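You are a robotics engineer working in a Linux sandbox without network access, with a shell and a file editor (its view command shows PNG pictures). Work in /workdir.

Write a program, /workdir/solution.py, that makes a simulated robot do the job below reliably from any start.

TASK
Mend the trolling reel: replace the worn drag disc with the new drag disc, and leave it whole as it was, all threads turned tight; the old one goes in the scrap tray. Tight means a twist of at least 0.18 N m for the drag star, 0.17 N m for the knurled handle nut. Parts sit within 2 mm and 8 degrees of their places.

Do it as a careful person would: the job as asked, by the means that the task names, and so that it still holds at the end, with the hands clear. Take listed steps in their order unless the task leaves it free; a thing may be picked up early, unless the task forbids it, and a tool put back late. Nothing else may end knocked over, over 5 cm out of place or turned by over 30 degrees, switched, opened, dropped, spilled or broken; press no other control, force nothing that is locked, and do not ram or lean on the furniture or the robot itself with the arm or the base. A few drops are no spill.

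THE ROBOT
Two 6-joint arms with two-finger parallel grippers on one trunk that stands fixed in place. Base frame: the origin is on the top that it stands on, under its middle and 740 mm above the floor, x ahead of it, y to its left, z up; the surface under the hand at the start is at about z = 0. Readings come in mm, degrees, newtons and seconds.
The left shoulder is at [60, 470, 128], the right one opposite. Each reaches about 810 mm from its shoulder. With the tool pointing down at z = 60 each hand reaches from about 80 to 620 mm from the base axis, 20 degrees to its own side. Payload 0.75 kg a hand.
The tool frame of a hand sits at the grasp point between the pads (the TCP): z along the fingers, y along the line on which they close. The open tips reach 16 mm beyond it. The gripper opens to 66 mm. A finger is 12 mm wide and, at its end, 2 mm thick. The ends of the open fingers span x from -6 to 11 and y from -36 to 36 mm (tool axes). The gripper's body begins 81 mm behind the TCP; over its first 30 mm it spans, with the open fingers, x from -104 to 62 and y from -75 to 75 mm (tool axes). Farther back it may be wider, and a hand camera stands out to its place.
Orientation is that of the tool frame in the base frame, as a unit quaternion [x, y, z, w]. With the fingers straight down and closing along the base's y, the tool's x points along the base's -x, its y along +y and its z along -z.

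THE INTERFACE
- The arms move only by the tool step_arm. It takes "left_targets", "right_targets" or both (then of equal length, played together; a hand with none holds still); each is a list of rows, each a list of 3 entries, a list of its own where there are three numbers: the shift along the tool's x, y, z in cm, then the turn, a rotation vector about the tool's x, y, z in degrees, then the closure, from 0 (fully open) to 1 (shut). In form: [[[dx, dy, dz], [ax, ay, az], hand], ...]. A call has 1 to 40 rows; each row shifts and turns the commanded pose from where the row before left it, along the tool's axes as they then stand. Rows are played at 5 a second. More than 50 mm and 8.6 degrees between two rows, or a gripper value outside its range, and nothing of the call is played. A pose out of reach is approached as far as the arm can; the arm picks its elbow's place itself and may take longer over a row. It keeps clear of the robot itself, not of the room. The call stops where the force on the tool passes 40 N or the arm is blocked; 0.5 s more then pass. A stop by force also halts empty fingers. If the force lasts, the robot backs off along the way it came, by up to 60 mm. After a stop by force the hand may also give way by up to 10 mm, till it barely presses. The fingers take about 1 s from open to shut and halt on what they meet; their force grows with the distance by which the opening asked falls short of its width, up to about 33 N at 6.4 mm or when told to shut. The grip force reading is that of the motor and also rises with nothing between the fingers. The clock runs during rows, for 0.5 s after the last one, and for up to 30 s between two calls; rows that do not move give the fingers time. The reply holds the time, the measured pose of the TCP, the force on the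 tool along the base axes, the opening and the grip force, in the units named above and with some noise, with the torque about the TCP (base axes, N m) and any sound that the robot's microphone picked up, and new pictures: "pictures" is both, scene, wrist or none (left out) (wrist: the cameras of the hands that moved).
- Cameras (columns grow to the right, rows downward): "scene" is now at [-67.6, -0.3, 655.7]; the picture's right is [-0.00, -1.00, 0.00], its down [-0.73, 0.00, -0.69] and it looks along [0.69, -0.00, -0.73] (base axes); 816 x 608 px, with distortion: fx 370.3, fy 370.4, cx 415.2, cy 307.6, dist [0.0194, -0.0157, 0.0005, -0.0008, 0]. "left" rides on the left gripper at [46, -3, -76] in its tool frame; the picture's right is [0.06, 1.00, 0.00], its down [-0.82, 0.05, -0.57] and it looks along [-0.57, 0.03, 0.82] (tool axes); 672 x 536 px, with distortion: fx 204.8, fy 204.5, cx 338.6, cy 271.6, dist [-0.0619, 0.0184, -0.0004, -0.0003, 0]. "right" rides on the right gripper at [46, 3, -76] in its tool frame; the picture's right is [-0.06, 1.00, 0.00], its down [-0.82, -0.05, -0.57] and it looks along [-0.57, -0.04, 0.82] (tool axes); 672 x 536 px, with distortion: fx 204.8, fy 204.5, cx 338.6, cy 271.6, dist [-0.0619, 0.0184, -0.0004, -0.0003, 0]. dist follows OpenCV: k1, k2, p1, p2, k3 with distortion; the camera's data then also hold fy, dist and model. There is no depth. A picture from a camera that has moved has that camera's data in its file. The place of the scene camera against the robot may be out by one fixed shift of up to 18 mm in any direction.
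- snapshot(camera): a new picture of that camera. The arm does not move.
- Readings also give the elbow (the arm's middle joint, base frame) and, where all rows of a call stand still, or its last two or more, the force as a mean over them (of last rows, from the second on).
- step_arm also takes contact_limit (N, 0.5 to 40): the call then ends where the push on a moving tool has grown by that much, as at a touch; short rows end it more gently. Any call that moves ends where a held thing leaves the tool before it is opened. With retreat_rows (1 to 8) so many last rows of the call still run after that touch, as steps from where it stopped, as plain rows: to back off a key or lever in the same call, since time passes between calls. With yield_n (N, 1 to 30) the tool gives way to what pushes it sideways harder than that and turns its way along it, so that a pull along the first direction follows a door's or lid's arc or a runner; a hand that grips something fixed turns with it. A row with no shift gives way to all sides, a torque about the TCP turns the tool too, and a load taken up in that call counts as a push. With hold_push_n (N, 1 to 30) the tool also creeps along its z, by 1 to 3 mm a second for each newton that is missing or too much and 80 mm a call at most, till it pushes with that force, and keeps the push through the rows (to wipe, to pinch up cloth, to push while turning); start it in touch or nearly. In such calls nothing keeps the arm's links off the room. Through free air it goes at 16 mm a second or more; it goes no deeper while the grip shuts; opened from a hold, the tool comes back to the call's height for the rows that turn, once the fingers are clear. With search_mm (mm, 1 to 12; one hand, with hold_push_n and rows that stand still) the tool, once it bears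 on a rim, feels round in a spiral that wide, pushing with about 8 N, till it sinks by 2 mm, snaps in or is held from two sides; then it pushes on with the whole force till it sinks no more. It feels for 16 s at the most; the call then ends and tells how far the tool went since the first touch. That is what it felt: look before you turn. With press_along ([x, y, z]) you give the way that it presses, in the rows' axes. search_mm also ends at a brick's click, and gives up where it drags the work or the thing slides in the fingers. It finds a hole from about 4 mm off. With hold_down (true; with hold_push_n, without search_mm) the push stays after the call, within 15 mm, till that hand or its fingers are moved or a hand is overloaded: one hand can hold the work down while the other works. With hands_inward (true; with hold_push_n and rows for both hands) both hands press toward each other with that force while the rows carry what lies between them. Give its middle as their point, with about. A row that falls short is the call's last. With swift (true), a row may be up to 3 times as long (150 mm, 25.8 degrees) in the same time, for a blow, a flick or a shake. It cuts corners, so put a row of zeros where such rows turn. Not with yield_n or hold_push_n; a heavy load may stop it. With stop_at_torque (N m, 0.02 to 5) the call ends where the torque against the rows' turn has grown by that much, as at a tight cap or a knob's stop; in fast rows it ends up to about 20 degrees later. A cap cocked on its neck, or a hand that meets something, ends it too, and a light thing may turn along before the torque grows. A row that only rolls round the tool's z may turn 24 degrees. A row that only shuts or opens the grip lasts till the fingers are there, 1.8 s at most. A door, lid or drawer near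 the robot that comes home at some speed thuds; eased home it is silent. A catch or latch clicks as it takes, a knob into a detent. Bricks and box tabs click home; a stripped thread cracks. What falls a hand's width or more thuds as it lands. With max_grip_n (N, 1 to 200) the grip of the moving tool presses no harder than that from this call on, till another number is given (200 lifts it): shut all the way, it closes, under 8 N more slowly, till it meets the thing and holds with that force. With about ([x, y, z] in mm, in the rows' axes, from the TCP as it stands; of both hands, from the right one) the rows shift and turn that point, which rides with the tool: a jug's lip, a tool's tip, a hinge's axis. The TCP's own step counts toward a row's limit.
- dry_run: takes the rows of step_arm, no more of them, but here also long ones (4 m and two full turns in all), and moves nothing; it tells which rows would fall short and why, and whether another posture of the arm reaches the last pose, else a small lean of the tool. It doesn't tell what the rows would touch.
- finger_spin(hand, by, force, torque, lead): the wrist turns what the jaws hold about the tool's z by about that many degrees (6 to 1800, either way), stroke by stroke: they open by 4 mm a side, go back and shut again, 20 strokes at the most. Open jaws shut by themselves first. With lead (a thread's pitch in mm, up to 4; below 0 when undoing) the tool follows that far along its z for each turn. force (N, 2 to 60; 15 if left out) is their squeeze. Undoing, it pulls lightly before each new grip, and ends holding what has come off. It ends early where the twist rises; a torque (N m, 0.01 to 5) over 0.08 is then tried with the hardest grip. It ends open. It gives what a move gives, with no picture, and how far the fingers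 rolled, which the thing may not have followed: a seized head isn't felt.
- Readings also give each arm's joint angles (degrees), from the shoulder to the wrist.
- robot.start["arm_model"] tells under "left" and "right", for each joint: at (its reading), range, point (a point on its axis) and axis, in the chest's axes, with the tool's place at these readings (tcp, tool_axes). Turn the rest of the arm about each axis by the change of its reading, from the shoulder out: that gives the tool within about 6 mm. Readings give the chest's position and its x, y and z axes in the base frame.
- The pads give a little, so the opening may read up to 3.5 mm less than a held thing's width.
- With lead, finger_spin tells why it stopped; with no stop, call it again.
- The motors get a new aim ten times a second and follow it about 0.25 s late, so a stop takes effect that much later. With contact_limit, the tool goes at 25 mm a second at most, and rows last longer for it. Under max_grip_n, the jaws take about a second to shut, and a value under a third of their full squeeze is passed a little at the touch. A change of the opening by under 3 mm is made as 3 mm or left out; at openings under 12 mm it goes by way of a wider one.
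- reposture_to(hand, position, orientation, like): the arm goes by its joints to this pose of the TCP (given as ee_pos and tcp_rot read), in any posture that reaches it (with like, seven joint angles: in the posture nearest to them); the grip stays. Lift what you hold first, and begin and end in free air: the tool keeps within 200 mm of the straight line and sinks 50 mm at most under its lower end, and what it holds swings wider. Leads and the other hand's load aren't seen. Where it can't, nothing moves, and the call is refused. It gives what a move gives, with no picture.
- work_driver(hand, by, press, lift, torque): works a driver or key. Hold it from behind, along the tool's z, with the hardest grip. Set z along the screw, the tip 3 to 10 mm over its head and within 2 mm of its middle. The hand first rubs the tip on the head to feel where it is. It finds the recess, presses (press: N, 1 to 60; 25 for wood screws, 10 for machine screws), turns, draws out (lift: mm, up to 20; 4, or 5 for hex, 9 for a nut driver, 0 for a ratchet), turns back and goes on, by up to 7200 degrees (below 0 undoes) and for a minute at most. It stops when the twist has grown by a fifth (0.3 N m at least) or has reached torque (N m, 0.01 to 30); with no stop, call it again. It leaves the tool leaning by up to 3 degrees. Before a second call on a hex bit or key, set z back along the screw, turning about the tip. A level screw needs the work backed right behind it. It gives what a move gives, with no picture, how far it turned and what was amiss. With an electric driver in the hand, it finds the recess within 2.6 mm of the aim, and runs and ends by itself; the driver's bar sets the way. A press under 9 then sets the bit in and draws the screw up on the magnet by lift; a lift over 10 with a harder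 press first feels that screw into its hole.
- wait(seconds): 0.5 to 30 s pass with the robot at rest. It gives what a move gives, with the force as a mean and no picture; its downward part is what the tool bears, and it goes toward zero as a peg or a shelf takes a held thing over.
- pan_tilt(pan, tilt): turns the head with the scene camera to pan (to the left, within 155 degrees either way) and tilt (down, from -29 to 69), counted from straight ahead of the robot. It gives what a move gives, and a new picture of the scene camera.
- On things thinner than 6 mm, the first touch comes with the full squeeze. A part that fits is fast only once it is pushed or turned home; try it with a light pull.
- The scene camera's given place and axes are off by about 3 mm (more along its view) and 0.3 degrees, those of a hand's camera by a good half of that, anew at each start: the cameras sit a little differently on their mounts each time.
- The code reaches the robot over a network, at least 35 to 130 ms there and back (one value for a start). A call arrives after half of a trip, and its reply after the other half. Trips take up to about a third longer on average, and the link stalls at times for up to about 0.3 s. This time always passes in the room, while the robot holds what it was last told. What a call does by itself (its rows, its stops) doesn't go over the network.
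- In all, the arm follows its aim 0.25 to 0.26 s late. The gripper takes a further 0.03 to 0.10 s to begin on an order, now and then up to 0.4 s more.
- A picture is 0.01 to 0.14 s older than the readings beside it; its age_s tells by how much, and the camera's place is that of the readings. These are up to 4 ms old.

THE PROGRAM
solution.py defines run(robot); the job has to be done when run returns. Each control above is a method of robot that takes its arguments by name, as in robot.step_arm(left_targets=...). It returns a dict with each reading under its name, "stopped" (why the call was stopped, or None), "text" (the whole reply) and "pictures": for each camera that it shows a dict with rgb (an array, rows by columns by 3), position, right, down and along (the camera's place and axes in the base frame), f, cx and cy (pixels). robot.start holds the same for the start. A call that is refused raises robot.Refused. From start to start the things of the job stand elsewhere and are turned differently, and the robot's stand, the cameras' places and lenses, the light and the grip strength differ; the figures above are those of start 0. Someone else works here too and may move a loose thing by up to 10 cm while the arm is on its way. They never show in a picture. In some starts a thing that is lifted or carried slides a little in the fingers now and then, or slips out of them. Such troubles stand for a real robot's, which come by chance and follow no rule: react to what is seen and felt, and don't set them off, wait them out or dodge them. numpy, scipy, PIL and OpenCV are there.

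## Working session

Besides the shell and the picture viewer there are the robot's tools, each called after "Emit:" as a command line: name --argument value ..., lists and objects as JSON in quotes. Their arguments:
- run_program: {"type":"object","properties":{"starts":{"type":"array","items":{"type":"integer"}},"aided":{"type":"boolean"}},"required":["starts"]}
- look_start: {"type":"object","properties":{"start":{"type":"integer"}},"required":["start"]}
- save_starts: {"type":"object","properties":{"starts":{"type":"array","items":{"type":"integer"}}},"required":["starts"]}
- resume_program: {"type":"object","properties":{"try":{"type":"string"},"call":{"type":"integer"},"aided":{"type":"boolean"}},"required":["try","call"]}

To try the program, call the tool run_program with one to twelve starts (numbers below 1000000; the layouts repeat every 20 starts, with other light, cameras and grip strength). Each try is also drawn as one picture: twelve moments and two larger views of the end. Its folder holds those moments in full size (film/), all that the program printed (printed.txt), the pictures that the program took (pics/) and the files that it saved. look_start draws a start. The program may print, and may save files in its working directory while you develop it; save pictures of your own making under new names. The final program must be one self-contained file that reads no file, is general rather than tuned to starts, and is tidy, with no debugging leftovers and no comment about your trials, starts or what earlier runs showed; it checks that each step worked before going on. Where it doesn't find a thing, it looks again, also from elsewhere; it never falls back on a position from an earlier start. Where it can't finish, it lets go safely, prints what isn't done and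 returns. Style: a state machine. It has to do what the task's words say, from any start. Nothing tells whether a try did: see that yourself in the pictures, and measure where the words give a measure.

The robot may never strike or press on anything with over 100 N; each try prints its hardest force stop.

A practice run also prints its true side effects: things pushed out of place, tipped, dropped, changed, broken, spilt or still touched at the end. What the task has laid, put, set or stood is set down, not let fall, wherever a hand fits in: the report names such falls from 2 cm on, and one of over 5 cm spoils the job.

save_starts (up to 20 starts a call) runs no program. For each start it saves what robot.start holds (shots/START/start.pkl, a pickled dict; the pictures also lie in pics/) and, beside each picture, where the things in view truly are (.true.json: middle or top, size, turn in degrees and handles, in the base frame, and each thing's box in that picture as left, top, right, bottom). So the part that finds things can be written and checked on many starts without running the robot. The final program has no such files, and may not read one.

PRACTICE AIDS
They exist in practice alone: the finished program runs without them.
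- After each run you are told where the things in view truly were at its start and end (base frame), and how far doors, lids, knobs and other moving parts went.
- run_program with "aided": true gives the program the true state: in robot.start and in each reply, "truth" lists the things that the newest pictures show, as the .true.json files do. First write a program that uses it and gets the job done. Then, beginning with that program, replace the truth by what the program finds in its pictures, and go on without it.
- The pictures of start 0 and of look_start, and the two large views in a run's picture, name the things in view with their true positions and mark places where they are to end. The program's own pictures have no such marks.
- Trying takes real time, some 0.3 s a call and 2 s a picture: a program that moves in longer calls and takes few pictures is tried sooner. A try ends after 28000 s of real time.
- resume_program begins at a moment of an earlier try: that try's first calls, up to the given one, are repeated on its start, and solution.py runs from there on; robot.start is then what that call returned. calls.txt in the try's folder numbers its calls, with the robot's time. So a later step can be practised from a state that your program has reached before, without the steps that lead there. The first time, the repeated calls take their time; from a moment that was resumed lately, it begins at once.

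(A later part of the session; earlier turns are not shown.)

```bash
cd /workdir && cat src/c_vision.py
```

```text
# ---------------------------------------------------------------- pictures


class View:
    """A picture, balanced on the grey of the bench, with its camera."""

    def __init__(self, picture):
        self.rgb = picture["rgb"]
        self.p = np.array(picture["position"], float)
        self.rot = square_up(np.array([picture["right"], picture["down"], picture["along"]], float).T)
        self.matrix = np.array([[picture["f"], 0, picture["cx"]],
                                [0, picture.get("fy", picture["f"]), picture["cy"]], [0, 0, 1.0]])
        self.dist = np.array(picture.get("dist", np.zeros(5)), float)
        image = self.rgb.astype(np.float32)
        rows = slice(0, 220, 4) if self.matrix[0, 0] < 260 else slice(image.shape[0] // 3, None, 4)
        pixels = image[rows, ::4].reshape(-1, 3)
        plain = (np.ptp(pixels, axis=1) < 0.3 * pixels.max(1)) & (pixels.sum(1) > 200)
        self.image = image / np.median(pixels[plain] if plain.sum() > 50 else pixels + 1, axis=0)
        self.free = np.zeros(image.shape[:2], np.float32)
        self.free[3:-3, 3:-3] = 1

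    def project(self, points, pose=None):
        p, rot = pose or (self.p, self.rot)
        local = (np.asarray(points, float) - p) @ rot
        depth = np.maximum(local[..., 2], 1e-3)
        x, y = local[..., 0] / depth, local[..., 1] / depth
        r2 = np.minimum(x * x + y * y, 8.0)
        k1, k2, p1, p2, k3 = self.dist
        radial = 1 + r2 * (k1 + r2 * (k2 + r2 * k3))
        u = x * radial + 2 * p1 * x * y + p2 * (r2 + 2 * x * x)
        v = y * radial + p1 * (r2 + 2 * y * y) + 2 * p2 * x * y
        return np.stack([u, v], -1) * self.matrix[[0, 1], [0, 1]] + self.matrix[:2, 2]

    def rays(self, pixels):
        flat = cv2.undistortPointsIter(np.asarray(pixels, float).reshape(-1, 1, 2), self.matrix, self.dist,
                                       None, None, (cv2.TERM_CRITERIA_COUNT, 25, 0)).reshape(-1, 2)
        return np.c_[flat, np.ones(len(flat))] @ self.rot.T

    def at_height(self, pixels, z):
        rays = self.rays(pixels)
        return self.p + rays * (z - self.p[2]) / np.minimum(rays[:, 2:], -1e-3)

    def sample(self, pixels, image=None):
        pixels = np.asarray(pixels, np.float32)
        return cv2.remap(self.image if image is None else image, pixels[..., 0], pixels[..., 1], cv2.INTER_LINEAR)

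    def shows(self, pixels):
        """Which pixels lie in the picture and are not hidden by the gripper."""
        return self.sample(pixels[None], self.free)[0] > 0.99 if len(pixels) else np.zeros(0, bool)

    def hide(self, points):
        hull = cv2.convexHull(np.clip(self.project(points), -2000, 2000).astype(np.int32))
        cv2.fillConvexPoly(self.free, hull, 0)
        cv2.polylines(self.free, [hull], True, 0, 6)

    def is_bare(self, points):
        """Whether the bench is plain at the points, as far as they are in sight, and the share of them in sight."""
        pixels = self.project(points)
        shown = self.shows(pixels)
        soft = cv2.GaussianBlur(self.image, (0, 0), 1.0)
        level = np.log(soft.mean(-1) + 0.05)
        slope = np.hypot(cv2.Sobel(level, -1, 1, 0), cv2.Sobel(level, -1, 0, 1)) / 8
        odd = (slope > 0.045) | (np.ptp(soft, axis=-1) > 0.2 * soft.mean(-1)) | (soft.max(-1) < 0.33)
        return (self.sample(pixels[None], odd.astype(np.float32))[0][shown] > 0.5).sum() < 4, shown.mean()


def colours(c):
    r, g, b = c[..., 0], c[..., 1], c[..., 2]
    total, span = r + g + b + 1e-3, c.max(-1) - c.min(-1)
    return {"red": (r > 0.52 * total) & (g - b < 0.22 * (r - b)) & (r - g > 0.1),
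            "wood": (r - b > 0.18 * total) & (g - b > 0.25 * (r - b)) & (g - b < 0.58 * (r - b)) & (total > 0.45),
            "gold": (r - b > 0.25 * total) & (g - b > 0.5 * (r - b)) & (g < r) & (total > 0.45),
            "grey": (span < 0.07 * total) & (total > 1.2),
            "dark": (total < 1.0) & (span < 0.09)}


def ring(radius, z, middle=(0.0, 0.0), n=48):
    a = np.arange(n) * 2 * np.pi / n
    return np.c_[middle[0] + radius * np.cos(a), middle[1] + radius * np.sin(a), np.full(n, float(z))]


def lathe(profile, middle=(0.0, 0.0), n=48):
    return np.vstack([ring(radius, z, middle, n) for radius, z in profile])


def block(xs, ys, zs):
    return np.array([[x, y, z] for x in xs for y in ys for z in zs], float)


def silhouette(view, points, pose=None, gap=2.5):
    """The outline of a convex body, as points on the body and the outline's direction at each."""
    p, rot = pose or (view.p, view.rot)
    local = (points - p) @ rot
    if local[:, 2].min() < 8:
        return np.zeros((0, 6))
    flat = (local[:, :2] / local[:, 2:] * view.matrix[0, 0]).astype(np.float32)
    first = cv2.convexHull(flat, returnPoints=False).ravel()
    second = np.roll(first, -1)
    spans = np.linalg.norm(flat[first] - flat[second], axis=1)
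    counts = np.clip(np.round(spans / gap), 1, 80).astype(int)
    which = np.repeat(np.arange(len(first)), counts)
    f = np.concatenate([(np.arange(k) + 0.5) / k for k in counts])
    keep = (spans[which] < 12) | (np.minimum(f, 1 - f) * spans[which] > 2.5)
    a, b = points[first[which[keep]]], points[second[which[keep]]]
    return np.hstack([a + (b - a) * f[keep, None], (b - a) / np.linalg.norm(b - a, axis=1)[:, None]])


def outline(view, points, pose=None, gap=2.5):
    return traced_edges(view, silhouette(view, points, pose, gap), pose)


EDGE_MIX = {"wood": np.array([1.0, 0.0, -1.0]), "red": np.array([0.26, -0.63, 0.37])}


def colour_edges(view, pixels, normals, kind, reach):
    """Along each normal, where a colour ends: offsets in pixels, and which of them were found."""
    steps = np.arange(-reach - 3, reach + 3.01, 0.5)
    profile = view.sample(pixels[:, None] + normals[:, None] * steps[None, :, None])
    seen = colours(profile)
    inside = seen[kind].astype(int)
    outside = (seen["grey"] if kind == "wood" else ~seen[kind] & ~seen["dark"]).astype(int)
    m = len(steps) - 12
    votes = sum(inside[:, i:i + m] + outside[:, i + 9:i + 9 + m] for i in range(4))
    level = profile @ EDGE_MIX[kind]
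    if kind == "red":
        level = level / (profile.sum(-1) + 0.3)
    score = np.where(votes >= 7, level[:, 4:4 + m] - level[:, 8:8 + m], -1)
    best, each = score.argmax(1), np.arange(len(pixels))
    window = level[each[:, None], best[:, None] + np.arange(13)]
    high, low = window[:, 1:3].mean(1), window[:, 10:12].mean(1)
    filled = ((window[:, 3:10] - low[:, None]) / np.maximum(high - low, 1e-3)[:, None]).sum(1)
    return steps[best + 6] + (filled - 3.5) / 2, (score[each, best] > 0) & (high - low > 0.02)


def sharpest_edges(view, pixels, normals, reach, rising=False):
    """Along each normal, where the picture changes most: offsets in pixels, and how much it changes there."""
    steps = np.arange(-reach - 1.25, reach + 1.3, 0.5)
    across = pixels[:, None] + normals[:, None] * steps[None, :, None]
    along = normals[:, None, ::-1] * [1, -1]
    profile = sum(view.sample(across + k * along) for k in (-1, 0, 1)) / 3
    profile = np.sqrt(np.minimum(profile, 1.6) + 0.05)
    change = profile[:, 3:] - profile[:, :-3]
    change = np.maximum(change.mean(-1), 0) if rising else np.sqrt((change ** 2).mean(-1))
    middles = steps[1:-2] + 0.25
    peaks = (change[:, 1:-1] >= change[:, :-2]) & (change[:, 1:-1] >= change[:, 2:])
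    best = (peaks * np.sqrt(change[:, 1:-1]) * np.exp(-0.5 * (middles[1:-1] / reach) ** 2)).argmax(1)
    each = np.arange(len(pixels))
    before, at, after = (change[each, best + k] for k in range(3))
    between = np.clip((after - before) / np.maximum(4 * (2 * at - before - after), 1e-6), -0.25, 0.25)
    return middles[best + 1] + between, at * peaks[each, best]


def trace(corners, gap, closed=True, margin=0.0):
    """Points along a chain of corners, and the direction of the chain at each."""
    corners = np.asarray(corners, float)
    points, directions = [], []
    for a, b in zip(corners, np.roll(corners, -1, 0) if closed else corners[1:]):
        span = length(b - a)
        n = max(1, round((span - 2 * margin) / gap))
        points += [a + (b - a) * (margin + (span - 2 * margin) * (i + 0.5) / n) / span for i in range(n)]
        directions += [(b - a) / span] * n
    return np.hstack([points, directions])


def traced_edges(view, chain, pose=None):
    pixels = view.project(chain[:, :3], pose)
    along = view.project(chain[:, :3] + 0.05 * chain[:, 3:], pose) - pixels
    return chain[:, :3], pixels, np.c_[along[:, 1], -along[:, 0]] / (np.linalg.norm(along, axis=1)[:, None] + 1e-12)


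def robust_fit(residual, spread, scale, x=None, rounds=5):
    """Gauss-Newton with a Cauchy loss and a pull to zero; gives the values, their information and the residuals."""
    x = np.zeros(len(spread)) if x is None else x.copy()
    errors = residual(x)
    slope = np.array([(residual(x + step) - errors) / 0.01 for step in np.eye(len(x)) * 0.01]).T
    for _ in range(rounds):
        weighted = slope.T / (1 + (errors / scale) ** 2)
        information = weighted @ slope
        prior = (0.5 / np.asarray(spread, float)) ** 2
        x -= np.linalg.solve(information + np.diag(prior), weighted @ errors + prior * x)
        errors = residual(x)
    return x, information, errors


# ---------------------------------------------------------------- the fingers, as their camera sees them

FINGER = np.array([[15.9, 4.8, -12.3], [8.1, 0.0, TIP], [-1.95, 0.0, TIP], [-5.5, 0.0, -4.1]])


def finger_corners(width, side):
    return (FINGER + [0, width / 2, 0]) * [1, side, 1]


def hide_fingers(view, mount, width):
    """Marks the part of a hand camera's picture that the gripper takes up."""
    rows, columns = view.free.shape
    mask = np.zeros((rows, columns), np.uint8)
    for side in (-1, 1):
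        c, a, b, d = view.project(finger_corners(width, side), mount)
        shoulder = a + (c - a) * (254 - a[1]) / (c[1] - a[1])
        heel = b + (d - b) * 12 - [side * 25, 0]
        border = columns * (side > 0)
        cv2.fillPoly(mask, [np.round([shoulder, a, b, heel, (border, heel[1]), (border, 250)]).astype(np.int32)], 1)
    view.free[cv2.dilate(mask, np.ones((7, 7), np.uint8)) > 0] = 0


def camera_shift(view, mount, width):
    """How far the camera sits from its nominal mount, by the outline of the open fingers; or None."""
    chain = np.vstack([trace(finger_corners(width, side)[::-side], 0.8, False, 1.5) for side in (-1, 1)])
    shift = np.zeros(3)
    for reach in (12, 6, 3, 2):
        points, pixels, normals = traced_edges(view, chain, (mount[0] + shift, mount[1]))
        offsets, change = sharpest_edges(view, pixels, normals, reach, rising=True)
        edges = pixels + normals * offsets[:, None]
        good = (change > 0.03) & (view.sample((edges - 2.5 * normals)[None])[0].max(1) < 0.65)
        if good.mean() < 0.6:
            return None

        def residual(x):
            return ((view.project(points, (mount[0] + x, mount[1])) - edges) * normals).sum(1)[good]

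        shift, _, errors = robust_fit(residual, [3, 3, 3], reach / 4, shift)
    return shift if np.median(abs(errors)) < 0.3 else None


# ---------------------------------------------------------------- the reel's fixed body

CAGE = np.array([19.6, 0.0])
BOARD = block((-48.3, 121.0), (-70.3, 70.3), (0.0, 9.7))
SIDE_PLATE = lathe([(50.0, 88.0), (52.1, 84.3)], CAGE, 72)
PLATE_FOOT = ring(52.1, 75.3, CAGE, 72)
SHAFT_TOP = 160.0
KNOB_TOP = 175.0


def wall_angle(points, camera):
    """How steeply the camera looks at the side plate's wall at these points; at a glancing angle it looks grey."""
    outward, sight = points[:, :2] - CAGE, camera - points
    sine = (outward * sight[:, :2]).sum(1) / np.linalg.norm(outward, axis=1) / np.linalg.norm(sight, axis=1)
    return np.degrees(np.arcsin(sine))


class Reel:
    """The reel's place: its shaft stands on `foot`, its board runs along `yaw`."""

    def __init__(self, foot, yaw):
        self.foot, self.yaw = np.array([foot[0], foot[1], 0.0]), yaw
        self.rot = about_z(yaw)

    @classmethod
    def find(cls, view):
        """The reel as a picture from afar shows it, by its red side plate and its wooden board; or None."""
        seen = {k: v.astype(np.float32) for k, v in colours(view.image).items()}
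        grid = np.stack([*np.meshgrid(np.arange(60, 560, 2.0), np.arange(-500, 500, 2.0)), np.full((500, 250), 86.0)], -1)
        radii = 2 * np.hypot(*np.mgrid[-36:37, -36:37])
        stamp = (radii < 52).astype(np.float32) - ((radii > 58) & (radii < 70))
        red = cv2.filter2D(view.sample(view.project(grid), seen["red"]), -1, stamp / (stamp > 0).sum())
        _, share, _, (column, row) = cv2.minMaxLoc(red)
        if share < 0.3:
            return None
        top = block(np.arange(-58, 132, 4.0), np.arange(-80, 81, 4.0), (10.0,))
        inside = (abs(top[:, 0] - 36.4) < 84.7) & (abs(top[:, 1]) < 70.3)
        wood = seen["wood"] - seen["grey"]

        def score(reel):
            on_board = view.sample(view.project(reel.place(top))[None], wood)[0] @ np.where(inside, 1.0, -1.0)
            return on_board + 40 * view.sample(view.project(reel.place(ring(6.0, 165.0)))[None], seen["gold"]).mean()

        def placed(x):
            return cls(grid[row, column, :2] + x[:2] - about_z(x[2])[:2, :2] @ CAGE, wrap(x[2]))

        best = max((np.array([0.0, 0.0, yaw]) for yaw in range(0, 360, 5)), key=lambda x: score(placed(x)))
        for step in (2.0, 2.0, 2.0, 1.0, 1.0):
            best = max((best + x for x in block(*[(0, -step, step)] * 3)), key=lambda x: score(placed(x)))
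        return placed(best)

    def place(self, points):
        return np.asarray(points, float) @ self.rot.T + self.foot

    def axis(self, z):
        return self.foot + z * UP

    def bodies(self, camera):
        red_wall = PLATE_FOOT[wall_angle(PLATE_FOOT, (camera - self.foot) @ self.rot) > 18]
        return {"red": self.place(np.vstack([SIDE_PLATE, red_wall])), "wood": self.place(BOARD)}

    def rough_pose(self, view, reach=45):
        """The camera's pose, turned so that board and side plate fall on their colours."""
        seen = {k: v * view.free for k, v in colours(cv2.blur(view.image, (3, 3))).items()}
        masks = np.zeros((2,) + view.image.shape[:2], np.float32)
        for mask, body in zip(masks, self.bodies(view.p).values()):
            pixels = outline(view, body)[1]
            if len(pixels) > 2:
                cv2.fillPoly(mask, [np.clip(pixels, -2000, 2000).astype(np.int32)], 1)
        masks[1][masks[0] > 0] = 0
        gains = (seen["red"] - 0.5 * seen["grey"] - seen["wood"], seen["wood"] - seen["grey"])
        score = sum(cv2.matchTemplate(np.pad(g, reach), m, cv2.TM_CCORR) for g, m in zip(gains, masks))
        middle = view.project(self.place(SIDE_PLATE.mean(0)))
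        found, expected = view.rays([middle + cv2.minMaxLoc(score)[3] - reach, middle])
        swing = np.cross(found, expected) / length(found) / length(expected)
        return view.p, turn(np.degrees(swing)) @ view.rot

    def fit(self, view, pivot, rough=False):
        """The camera's true pose, its covariance (shift of `pivot`, turn) and how it depends on colour spill; or None."""
        pose = self.rough_pose(view) if rough else (view.p, view.rot)
        for reach in (8, 6, 4, 2, 2) if rough else (4, 2, 2):
            found = []
            for kind, body in self.bodies(pose[0]).items():
                points, pixels, normals = outline(view, body, pose)
                if len(points) == 0:
                    return None
                offsets, good = colour_edges(view, pixels, normals, kind, reach)
                good &= view.shows(pixels + normals * offsets[:, None])
                local = (points - self.foot) @ self.rot
                if kind == "wood":
                    good &= local[:, 0] < 75
                else:
                    good &= abs(wall_angle(local, (pose[0] - self.foot) @ self.rot) - 18) > 6
                if good.sum() < 25:
                    return None
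                edges = pixels + normals * offsets[:, None]
                found.append(np.c_[points, edges, normals, np.full(len(good), len(found))][good])
            found = np.vstack(found)

            def shifted(x, p=pose[0], rot=pose[1]):
                return pivot + x[:3] + turn(x[3:6]) @ (p - pivot), turn(x[3:6]) @ rot

            def residual(x):
                spill = x[6 + found[:, 7].astype(int)]
                return ((view.project(found[:, :3], shifted(x)) - found[:, 3:5]) * found[:, 5:7]).sum(1) + spill

            x, information, errors = robust_fit(residual, [10, 10, 10, 5, 5, 5, 1e-4, 1e-4], reach / 5)
            pose = shifted(x)
        if np.median(abs(errors)) > 0.4:
            return None
        covariance = np.linalg.inv(information[:6, :6] + 1e-4 * np.eye(6))
        return *pose, covariance + np.diag([0.1, 0.1, 0.15, 0.04, 0.04, 0.04]) ** 2, -covariance @ information[:6, 6:]
```

```bash
cd /workdir && cat src/d_parts.py src/e_bench.py src/z_debug.py sh.py ed.py
```

```text
# ---------------------------------------------------------------- the loose parts


def tints(c):
    r, g, b = c[..., 0], c[..., 1], c[..., 2]
    total, span = r + g + b + 1e-3, c.max(-1) - c.min(-1)
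    return {"red": (r > 0.46 * total) & (g - b < 0.25 * (r - b)),
            "yellow": (r - b > 0.1 * total) & (g - b > 0.55 * (r - b)),
            "orange": (r - b > 0.14 * total) & (g - b > 0.25 * (r - b)) & (g - b < 0.65 * (r - b)) & (total > 1.2),
            "blue": b - r > 0.1 * total,
            "dull": (total < 1.9) & (span < 0.12 * total + 0.03) & (b - r < 0.05 * total),
            "plain": (span < 0.14 * total + 0.03) & (total > 0.6)}


class Part:
    """A loose part, in its own frame: the origin is the middle of its underside.

    seat: height of that underside on the reel; tips: height of the fingertips above it in a grip;
    width: the gripper's reading on it; period: the turn after which it looks the same (0 if round).
    """

    def __init__(self, name, tint, seat, height, reach, width, tips, solids=(), rims=(), face=None, period=0):
        self.name, self.tint, self.seat, self.height, self.reach = name, tint, seat, height, reach
        self.width, self.tips, self.period = width, tips, period
        self.solids, self.rims, self.face = solids, list(rims), face
        self.opening = min(FULL_OPENING, width + 17)
        self.turns = self.tight = self.flange = self.yaw = 0.0
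        self.proof = 1.0 if period else 1.25

    def chain(self, view, p, rot, gap=2.0):
        """The edges that the view would show of the part at this pose, in the part's frame."""
        camera = rot.T @ (view.p - p), rot.T @ view.rot
        return np.vstack([silhouette(view, solid, camera, gap) for solid in self.solids] + self.rims), camera

    def fit(self, view, p, rot, spread, reaches=(3, 2, 1.5)):
        """Fits the edges, from a pose near by; gives the pose and the share of edges that were found."""
        pivot, x = p + rot[:, 2] * self.height / 2, np.zeros(6)

        def pose(x):
            return pivot + x[:3] + turn(x[3:]) @ (p - pivot), turn(x[3:]) @ rot

        for reach in reaches:
            chain, camera = self.chain(view, *pose(x))
            points, pixels, normals = traced_edges(view, chain, camera)
            shown = view.shows(pixels)
            if shown.sum() < max(12, 0.35 * len(pixels)):
                return p, rot, 0.0
            points, pixels, normals = points[shown], pixels[shown], normals[shown]
            offsets, change = sharpest_edges(view, pixels, normals, reach)
            edges, weight = pixels + normals * offsets[:, None], np.clip(change / 0.04, 0, 1)

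            def residual(x):
                at, axes = pose(x)
                return ((view.project(points @ axes.T + at) - edges) * normals).sum(1) * weight

            x, _, errors = robust_fit(residual, spread, reach / 3, x)
        return *pose(x), float(((abs(errors) < 0.7 * weight) & (change > 0.02)).mean())

    def has_tint(self, view, p, rot):
        pixels = view.project(self.face @ rot.T + p)
        return view.shows(pixels).any() and tints(view.sample(pixels[None])[0])[self.tint][view.shows(pixels)].mean() > 0.45

    def locate(self, view, middle, radius, yaw=None, spread=(10, 10, 1.0, 0.3, 0.3)):
        """The pose of the part, lying at the height of `middle` and within the radius of it; or None."""
        yaws = np.arange(0, self.period or 1, 5) if yaw is None or not self.period else yaw + np.arange(-15, 16, 5)
        best, found = self.proof if radius > 25 else 0.8, None
        for score, p, rot in self.candidates(view, middle, radius, yaws)[:4]:
            p, rot, share = self.fit(view, p, rot, [*spread, 8 if self.period else 0.01])
            if score + share > best and self.has_tint(view, p, rot):
                best, found = score + share, (p, rot)
        return found

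    def body(self, p, rot):
        return np.vstack([*self.solids, *(rim[:, :3] for rim in self.rims)]) @ rot.T + p

    def candidates(self, view, middle, radius, yaws):
        """Upright poses within the radius where the picture's edges run as the part's would, the best first."""
        level, found = middle[2] + self.face[0, 2], []
        steps = np.arange(-np.ceil((radius - 26) / 50), (radius + 24) / 50) * 50.0
        for tile in (middle + [dx, dy, 0] for dx in steps for dy in steps if np.hypot(dx, dy) < radius + 30):
            if (tile - view.p) @ view.rot[:, 2] < 0.4 * length(tile - view.p):
                continue
            gap = max(0.5, 0.8 * length(tile - view.p) / view.matrix[0, 0])
            half, span = int((self.reach + self.height) / gap) + 2, int(min(radius, 26) / gap) + 1
            axis = np.arange(-half - span, half + span + 1) * gap
            grid = np.stack([*np.meshgrid(tile[0] + axis, tile[1] + axis), np.full((len(axis),) * 2, level)], -1)
            pixels = view.project(grid)
            free = (view.sample(pixels, view.free) > 0.99).astype(np.float32)
            patch = view.sample(pixels)
            if free.mean() < 0.2 or (tints(patch)[self.tint] * free).sum() * gap ** 2 < 0.4 * self.reach ** 2:
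                continue
            field = edge_field(patch) * free[..., None]
            best = (0.0,)
            for yaw in yaws:
                rot = about_z(yaw)
                chain = self.chain(view, tile, rot)[0]
                ends = [(chain[:, :3] + k * chain[:, 3:]) @ rot.T + tile - view.p for k in (0, 0.05)]
                flat, ahead = (view.p[:2] + e[:, :2] * (level - view.p[2]) / e[:, 2:] - tile[:2] for e in ends)
                twice = 2 * np.arctan2(*(ahead - flat).T[::-1])
                cells = np.clip(np.round(flat / gap).astype(int) + half, 0, 2 * half)
                stamp = np.zeros((2 * half + 1, 2 * half + 1, 3), np.float32)
                np.add.at(stamp, (cells[:, 1], cells[:, 0]), np.c_[-np.cos(twice), -np.sin(twice), np.ones(len(twice))])
                count = cv2.matchTemplate(free, stamp[..., 2].copy(), cv2.TM_CCORR)
                score = cv2.matchTemplate(field, stamp[..., :2].copy(), cv2.TM_CCORR) / np.maximum(count, 0.6 * len(twice) + 1)
                _, value, _, cell = cv2.minMaxLoc(score)
                if value > best[0]:
                    best = value, tile + np.r_[(np.array(cell) - span) * gap, 0], rot
            if best[0] > 0.2:
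                found.append(best)
        return sorted(found, key=lambda entry: -entry[0])


def edge_field(patch):
    """Per pixel, the doubled angle of the colour gradient, as a vector of length up to one."""
    patch = cv2.GaussianBlur(np.sqrt(np.minimum(patch, 1.6) + 0.05), (0, 0), 0.8)
    gx, gy = (cv2.Sobel(patch, cv2.CV_32F, i, 1 - i, scale=1 / 8) for i in (1, 0))
    xx, yy, xy = ((a * b).mean(-1) for a, b in ((gx, gx), (gy, gy), (gx, gy)))
    return np.stack([xx - yy, 2 * xy], -1) / (xx + yy + 0.015 ** 2)[..., None]


def round_part(name, tint, seat, profiles, hole, width, tips, face):
    height = profiles[-1][-1][1]
    rims = [trace(ring(hole, height, n=28), 2.0)] if hole else []
    return Part(name, tint, seat, height, profiles[0][0][0], width, tips,
                [lathe(profile, n=40) for profile in profiles], rims, ring(*face, n=24))


STAR_ARM = [(9.6, -5.5), (25.6, -3.6), (28.3, 0.0), (25.6, 3.6)]
STAR_RIM = [about_z(60 * k + 30) @ [x, y, 9.0] for k in range(6) for x, y in STAR_ARM]
CRANK_RIMS = [trace([(x0, y, 6.0), (x1, y, 6.0)], 2.0, False) for x0, x1 in ((-40, -15), (15, 40)) for y in (-6.4, 6.4)]
CRANK_RIMS += [trace([(-x, -y, 7.0), (x, -y, 7.0), (x, y, 7.0), (-x, y, 7.0)], 1.0, margin=1.0) for x, y in ((11, 9.2), (4.2, 3.5))]
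CRANK_KNOBS = [lathe([(3.0, 7.0), (8.3, 25.0), (7.0, 30.0)], (x, 0.0), 20) for x in (-51.5, 51.5)]

NUT = round_part("handle nut", "yellow", 152.0, [[(12.3, 0.0), (12.3, 12.0), (9.5, 16.0)]], 0, 23.5, 3.5, (7.0, 16.0))
CRANK = Part("crank", "plain", 145.0, 30.0, 60.0, 17.8, 0.8, CRANK_KNOBS, CRANK_RIMS,
             block((-35, -25, -8, 8, 25, 35), (-3.0, 3.0), (7.0,)), 180)
STAR = Part("drag star", "plain", 134.0, 9.0, 28.5, 55.0, 0.8, (),
            [trace(STAR_RIM, 1.5, margin=0.7), trace(ring(5.4, 9.0, n=20), 2.0)], ring(15.0, 9.0, n=12)[1::2], 60)
SPACER = round_part("spacer sleeve", "plain", 122.0, [[(9.0, 0.0), (9.0, 12.0)]], 5.5, 16.8, 1.0, (7.2, 12.0))
SPRING = round_part("spring stack", "blue", 114.0, [[(12.0, 0.0), (12.0, 8.0)]], 5.5, 22.8, 0.5, (8.7, 8.0))
COVER = round_part("gear cover", "red", 88.0, [[(27.0, 0.0), (27.0, 20.0), (25.0, 22.0)]], 9.7, 52.8, 6.0, (17.0, 22.0))
PLATE = round_part("pressure plate", "plain", 102.0, [[(18.7, 0.0), (18.7, 4.0)], [(9.0, 4.0), (9.0, 12.0)]],
                   5.5, 16.8, 5.0, (14.0, 4.0))
WORN = round_part("worn disc", "dull", 96.0, [[(18.8, 0.0), (18.8, 6.0)]], 5.3, 36.5, 0.8, (12.0, 6.0))
NEW = round_part("new disc", "orange", 96.0, [[(18.8, 0.0), (18.8, 6.0)]], 5.3, 36.5, 0.0, (12.0, 6.0))

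TRAY_RIM = np.vstack([ring(9.0, 22.0, (46 * x, 46 * y), 16)[4 * k:4 * k + 5 if k < 3 else None]
                      for k, (x, y) in enumerate(((1, 1), (-1, 1), (-1, -1), (1, -1)))])
TRAY = Part("scrap tray", "blue", 0.0, 22.0, 76.0, 0.0, 0.0, [np.vstack([TRAY_RIM, TRAY_RIM * [0.92, 0.92, 0]])], (),
            block((-50, 0, 50), (-50, 50), (20.0,)), 90)
STAND = round_part("stand", "plain", 0.0, [[(24.0, 0.0), (24.0, 16.0)]], 0, 0.0, 0.0, (22.0, 3.0))
TRAY_FLOOR, STAND_TOP = 4.0, 16.0

NUT.turns, NUT.tight, NUT.opening = 6.3, 0.17, 37.0
STAR.turns, STAR.tight, STAR.opening = 3.0, 0.18, FULL_OPENING
PLATE.flange, CRANK.yaw = 4.0, -90.0
ABOVE_THE_DISC = [PLATE, COVER, SPRING, SPACER, STAR, CRANK, NUT]


# ---------------------------------------------------------------- room to move

CRUISE = 205.0
FINGER_GIRTH = np.array([(-55, -25, 35, 42), (-40, -16, 25, 25), (-20, -10, 19, 10), (0, -6, 13, 5), (TIP, -3, 9, 2.5)])
GRIPPER_BODY = np.vstack([block(np.linspace(30, 66, 4), np.linspace(-25, 25, 4), (-60,)),
                          block(np.linspace(-104, 62, 11), np.linspace(-75, 75, 10), (-81,))])


def hand_shape(width):
    """Points on the underside of the hand, in the tool frame."""
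    points = [GRIPPER_BODY]
    for z in np.linspace(-55, TIP, 10):
        back, front, thickness = (np.interp(z, FINGER_GIRTH[:, 0], FINGER_GIRTH[:, k]) for k in (1, 2, 3))
        sideways = width / 2 + np.array([0, thickness / 2, thickness])
        points.append(block(np.linspace(back, front, 3), np.r_[sideways, -sideways], (z,)))
    return np.vstack(points)


def heading(rot):
    return float(np.degrees(np.arctan2(rot[1, 0], rot[0, 0])))


class Bench:
    """What is known of where things are: the reel, the parts on its shaft, and the things that lie about."""

    def __init__(self, reel):
        self.reel = reel
        self.fitted = [WORN] + ABOVE_THE_DISC
        self.lying = {}

    def obstacles(self, but=()):
        """Upright boxes with round corners: x, y, yaw, half length, half width, corner radius, height."""
        top = max([96.0] + [part.seat + part.height for part in self.fitted if part not in (CRANK, NUT)])
        boxes = [(36.5, 0, 85, 70.5, 0, 10), (36.5, 0, 12, 92, 0, 10), (*CAGE, 0, 0, 55, 88), (88, 0, 20, 64, 0, 66),
                 (0, 0, 0, 0, 29, top), (0, 0, 0, 0, 13, 168 if NUT in self.fitted else SHAFT_TOP)]
        boxes += [(0, 0, 0, 51, 12, KNOB_TOP)] * (CRANK in self.fitted)
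        rows = [(*self.reel.place([x, y, 0])[:2], self.reel.yaw, *size) for x, y, *size in boxes]
        for part, (p, rot) in self.lying.items():
            size = {CRANK: (51, 0, 10), TRAY: (46, 46, 9)}.get(part, (0, 0, part.reach))
            rows += [(*p[:2], heading(rot), *size, part.body(p, rot)[:, 2].max())] * (part not in but)
        return np.array(rows + [(0, 0, 0, 0, 0, 65, 700), (60, 470, 0, 0, 0, 105, 40), (60, -470, 0, 0, 0, 105, 40)])

    def clearance(self, points, but=()):
        boxes = self.obstacles(but)
        dx, dy = points[:, :1] - boxes[:, 0], points[:, 1:2] - boxes[:, 1]
        c, s = np.cos(np.radians(boxes[:, 2])), np.sin(np.radians(boxes[:, 2]))
        along, across = abs(c * dx + s * dy) - boxes[:, 3], abs(c * dy - s * dx) - boxes[:, 4]
        beside = np.hypot(np.maximum(along, 0), np.maximum(across, 0)) - boxes[:, 5]
        return float(np.maximum(beside, points[:, 2:] - boxes[:, 6]).min())

    def room(self, shape, p, yaw, but=()):
        return self.clearance(shape @ (about_z(yaw) @ DOWN).T + p, but)

    def room_along(self, shape, route):
        least = np.inf
        for (p0, yaw0), (p1, yaw1) in zip(route, route[1:]):
            n = int(max(length(p1 - p0) / 10, abs(yaw1 - yaw0) / 8)) + 2
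            least = min([least] + [self.room(shape, p0 + f * (p1 - p0), yaw0 + f * (yaw1 - yaw0)) for f in np.linspace(0, 1, n)])
        return least




# ================= debug hooks
import pickle, time, traceback, os
np.set_printoptions(precision=1, suppress=True, linewidth=220)
LOG = open('log.txt', 'w'); SHOTS = []; TRUTH = {}; CFG = dict(resume=None, state=None, stop=None)
NAMES = {'handle nut': 'knurled handle nut', 'crank': 'crank handle', 'spring stack': 'drag spring stack', 'worn disc': 'worn drag disc', 'new disc': 'new drag disc', 'stand': 'white stand'}
PARTS = {p.name: p for p in list(globals().values()) if isinstance(p, Part)}
def log(*a): print(*a, file=LOG, flush=True)
class Proxy:
    def __init__(s, robot): s.r = robot; s.n = 0; s.start = robot.start; s.Refused = robot.Refused; s.t = 0
    def __getattr__(s, k):
        f = getattr(s.r, k)
        def g(*a, **kw):
            s.n += 1
            r = f(*a, **kw); s.t = r.get('time', s.t)
            odd = [l for l in r['text'].split('\n') if not l.startswith(('right_', 'left_', 'chest', 'head', 'time', 'left joints', 'right joints')) and k != 'snapshot' and 'changed by as much' not in l]
            if odd: log('    TEXT', s.n, odd)
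            if 'pictures' in r and r['pictures']:
                for t in r.get('truth') or []:
                    if 'centre' in t:
                        o = TRUTH.get(t['name']); TRUTH[t['name']] = t
                        if o and np.abs(np.subtract(o['centre'], t['centre'])).max() > 3 and not (JOB.part and NAMES.get(JOB.part.name, JOB.part.name) == t['name']): log('    MOVED', t['name'], o['centre'], t['centre'])
            return r
        return g
def truth(part):
    t = TRUTH.get(NAMES.get(part.name, part.name))
    return '' if t is None else 'true [%g %g %g] yaw %g tilt %g' % (*(np.array(t['centre'][:2]) + SHIFT), t['foot_top_z'][0], t['yaw'], t['tilt'])
SHIFT = np.zeros(2)
def st(a):
    p, R = a.pose()
    return 'p %s lean %s yaw %.1f w %.1f f %s tw %.2f%s' % (p, R[:2, 2] * 57.3, a.yaw(), a.width, a.force, a.twist, ' STOP' if a.reply['stopped'] else '')
def hook(cls, name, after):
    f = getattr(cls, name)
    def g(self, *a, **k):
        r = f(self, *a, **k); after(self, r, *a, **k); return r
    setattr(cls, name, g)
def shot(job, v, *a, **k):
    a = job.arm
    SHOTS.append(dict(tag='%d %s %s' % (job.robot.n, STATE, job.part.name.split()[0] if job.part else ''), rgb=v.rgb, position=v.p, right=v.rot[:, 0], down=v.rot[:, 1], along=v.rot[:, 2], f=v.matrix[0, 0], fy=v.matrix[1, 1], cx=v.matrix[0, 2], cy=v.matrix[1, 2], dist=v.dist, hand=a.pose(), width=a.width, q=a.q, mount=a.calibration.mounted(), truth=dict(TRUTH), side=a.side, reel=(job.bench.reel.foot, job.bench.reel.yaw), load=a.load and a.load.name, hold=a.hold, part=job.part and job.part.name))
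hook(Job, 'look', shot)
def fitlog(reel, r, view, p, rough=False):
    if r is not None:
        dR = r[1] @ view.rot.T; e = r[0] + dR @ (p - view.p) - p
        log('    reel #%d at' % len(SHOTS), p - reel.foot, 'innov', e, angles(dR), 'sd %.1f' % np.sqrt(np.trace(r[2][:3, :3])))
hook(Reel, 'fit', fitlog)
SCORES = []
hook(Part, 'candidates', lambda s, r, *a, **k: SCORES.__setitem__(slice(None), ['%.2f' % c[0] for c in r[:4]] + ['|']))
hook(Part, 'fit', lambda s, r, *a, **k: SCORES.append('%.2f' % r[2]))
hook(Part, 'locate', lambda s, r, view, middle, radius, *a, **k: log('    locate #%d' % (len(SHOTS) - 1), s.name, 'r', radius, *(('at', r[0], 'off', r[0] - middle, 'rot', angles(r[1])) if r else ('NONE',)), *SCORES, truth(s)))
hook(Job, 'inspect_load', lambda s, r, *a: log('    hold', s.arm.hold[0], angles(DOWN @ s.arm.hold[1])))
hook(Job, 'close_on', lambda s, r, part, p, rot: log('  close', r, WIDTH, 'err', s.arm.pose()[0] - grip_point(part, p, s.arm.yaw()), st(s.arm)))
hook(Job, 'bear_down', lambda s, r, p, *a, **k: log('  bear above %.1f' % r, 'err', s.arm.pose()[0] - p, st(s.arm)))
hook(Arm, 'set_opening', lambda s, r, w, **k: w == 0 and WIDTH.__setitem__(0, s.width)); WIDTH = [0]
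hook(Job, 'comes_away', lambda s, r: log('  pull', r, st(s.arm)))
hook(Arm, 'roll', lambda s, r, deg, *a, **k: s.load and log('  roll %.0f' % deg, st(s), 'idle %.2f' % np.mean(s.idle_twists or [0])))
def flat(o, seen):
    if isinstance(o, Proxy): return ('__robot',)
    if isinstance(o, Part): return ('__part', o.name)
    if type(o).__module__ == Arm.__module__ and not isinstance(o, type):
        if id(o) in seen: return ('__ref', id(o))
        seen.add(id(o)); return ('__obj', type(o).__name__, id(o), {k: flat(v, seen) for k, v in o.__dict__.items() if k != 'reply'})
    if isinstance(o, dict): return ('__dict', type(o).__name__, [(flat(k, seen), flat(v, seen)) for k, v in o.items()])
    if isinstance(o, (list, tuple)): return ('__seq', type(o).__name__, [flat(v, seen) for v in o])
    return o
def unflat(o, robot, made):
    if not isinstance(o, tuple): return o
    u = lambda v: unflat(v, robot, made)
    if o[0] == '__robot': return robot
    if o[0] == '__part': return PARTS[o[1]]
    if o[0] == '__ref': return made[o[1]]
    if o[0] == '__obj':
        x = made[o[2]] = globals()[o[1]].__new__(globals()[o[1]]); x.__dict__.update({k: u(v) for k, v in o[3].items()}); return x
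    if o[0] == '__dict':
        import collections
        return (collections.Counter if o[1] == 'Counter' else dict)({u(k): u(v) for k, v in o[2]})
    return dict(list=list, tuple=tuple)[o[1]](u(v) for v in o[2])
STATE = ''; JOB = None
class Halt(BaseException): pass
def state_hook(name):
    f = getattr(Job, name)
    def g(self):
        global STATE
        STATE = name
        if name not in ('decide', 'route'):
            log('== %s %s [%s] call %d t %.0f' % (name, self.part.name if self.part else '', self.arm.side if self.arm else '', self.robot.n, self.robot.t))
            os.makedirs('ck', exist_ok=True); pickle.dump((name, flat(self, set())), open('ck/%d.pkl' % self.robot.n, 'wb'))
            if self.bench and 'knurled handle nut' in START: SHIFT[:] = self.bench.reel.foot[:2] - START['knurled handle nut']['centre'][:2]
            if CFG['stop'] and CFG['stop'](self, name): raise Halt
        try: return f(self)
        except (Trouble, Dropped) as e:
            log('  RAISED', repr(e), st(self.arm) if self.arm else ''); raise
    setattr(Job, name, g)
def run(robot):
    global JOB, START
    for n in list(vars(Job)):
        if n in 'survey decide take_off route park hand_over scrap fetch put_on screw withdraw press_home finish search give_up regrip inspect'.split(): state_hook(n)
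    robot = Proxy(robot)
    START = {t['name']: t for t in robot.start.get('truth') or [] if 'centre' in t}; TRUTH.update(START)
    try:
        if CFG['resume']:
            path, n = CFG['resume']; state, o = pickle.load(open('/workdir/runs/%s/ck/%d.pkl' % (path, n), 'rb')); robot.n = n
            START = {t['name']: t for t in pickle.load(open('/workdir/shots/%d/start.pkl' % (int(path.split('start')[1]) % 20), 'rb')).get('truth') or [] if 'centre' in t}
            JOB = unflat(o, robot, {})
            for a in JOB.arms: a.read(robot.start)
            JOB.run(CFG['state'] or state)
        else:
            JOB = Job(robot); JOB.run()
    except Halt: pass
    except Exception: log(traceback.format_exc()); print(traceback.format_exc()[-400:])
    finally:
        log('END call', robot.n, 't', robot.t); pickle.dump(SHOTS, open('shots.pkl', 'wb'))
import sys, glob, pickle, cv2, numpy as np
from mont import mont
def last(k=0, start=None):
    d = sorted(glob.glob('runs/*' + ('' if start is None else f'_start{start}')))
    return d[-1 - k]
def shots(run): return pickle.load(open(run + '/shots.pkl', 'rb'))
def show(run, tags, box=(260, 140, 420, 290), s=3, cols=4, out='v/a.png'):
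    ims = []
    for i, d in enumerate(shots(run)):
        if tags is None or i in tags or d['tag'] in tags:
            im = cv2.resize(d['rgb'][box[1]:box[3], box[0]:box[2], ::-1], None, fx=s, fy=s, interpolation=cv2.INTER_CUBIC if s > 1 else cv2.INTER_AREA)
            cv2.putText(im, f"{i} {d['tag']}", (3, 14), 0, .5, (0, 255, 255), 1); ims.append(im)
    mont(ims, out, min(cols, len(ims)))
import importlib.util, os
def lib():
    ns = {}
    exec(''.join(open(f'/workdir/src/{n}.py').read() for n in ('a_head', 'b_arm', 'c_vision', 'd_parts', 'e_bench', 'f_job')), ns)
    return ns
def overlay(L, d, curves, box, s=6, pose=None, gamma=1.):
    v = L['View'](d)
    im = cv2.resize(d['rgb'][box[1]:box[3], box[0]:box[2], ::-1], None, fx=s, fy=s, interpolation=cv2.INTER_CUBIC)
    if gamma != 1: im = (255 * (im / 255.) ** gamma).astype(np.uint8)
    for c in curves:
        px = (v.project(c, pose) - box[:2] + .5) * s - .5
        for x, y in px: cv2.circle(im, (int(round(x)), int(round(y))), 1, (0, 255, 0), -1)
    return im
def rect(v, c, z, half, res=.2, gamma=.7, grid=5):
    hx, hy = half
    xs = np.arange(-hx, hx, res); ys = np.arange(-hy, hy, res)
    P = np.stack([*np.meshgrid(c[0] + xs, c[1] - ys), np.full((len(ys), len(xs)), z)], -1)
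    im = cv2.remap(v.rgb[:, :, ::-1].copy(), *v.project(P).astype(np.float32).transpose(2, 0, 1), cv2.INTER_CUBIC)
    im = (255 * (im / 255.) ** gamma).astype(np.uint8)
    if grid:
        for gx in range(-int(hx // grid) * grid, int(hx) + 1, grid):
            for gy in range(-int(hy // grid) * grid, int(hy) + 1, grid):
                cv2.circle(im, (int((gx + hx) / res), int((gy + hy) / res)), 2 if gx == 0 or gy == 0 else 1, (0, 255, 0), -1)
    return im
def sub(f, *pairs):
    f = '/workdir/src/' + f + '.py'
    s=open(f).read()
    for a,b in pairs:
        assert a in s, a
        s=s.replace(a,b)
    open(f,'w').write(s)
def between(f, start, end, new):
    f = '/workdir/src/' + f + '.py'
    s=open(f).read()
    i=s.index(start); j=s.index(end, i + 1) if end else len(s)
    open(f,'w').write(s[:i]+new+s[j:])
```

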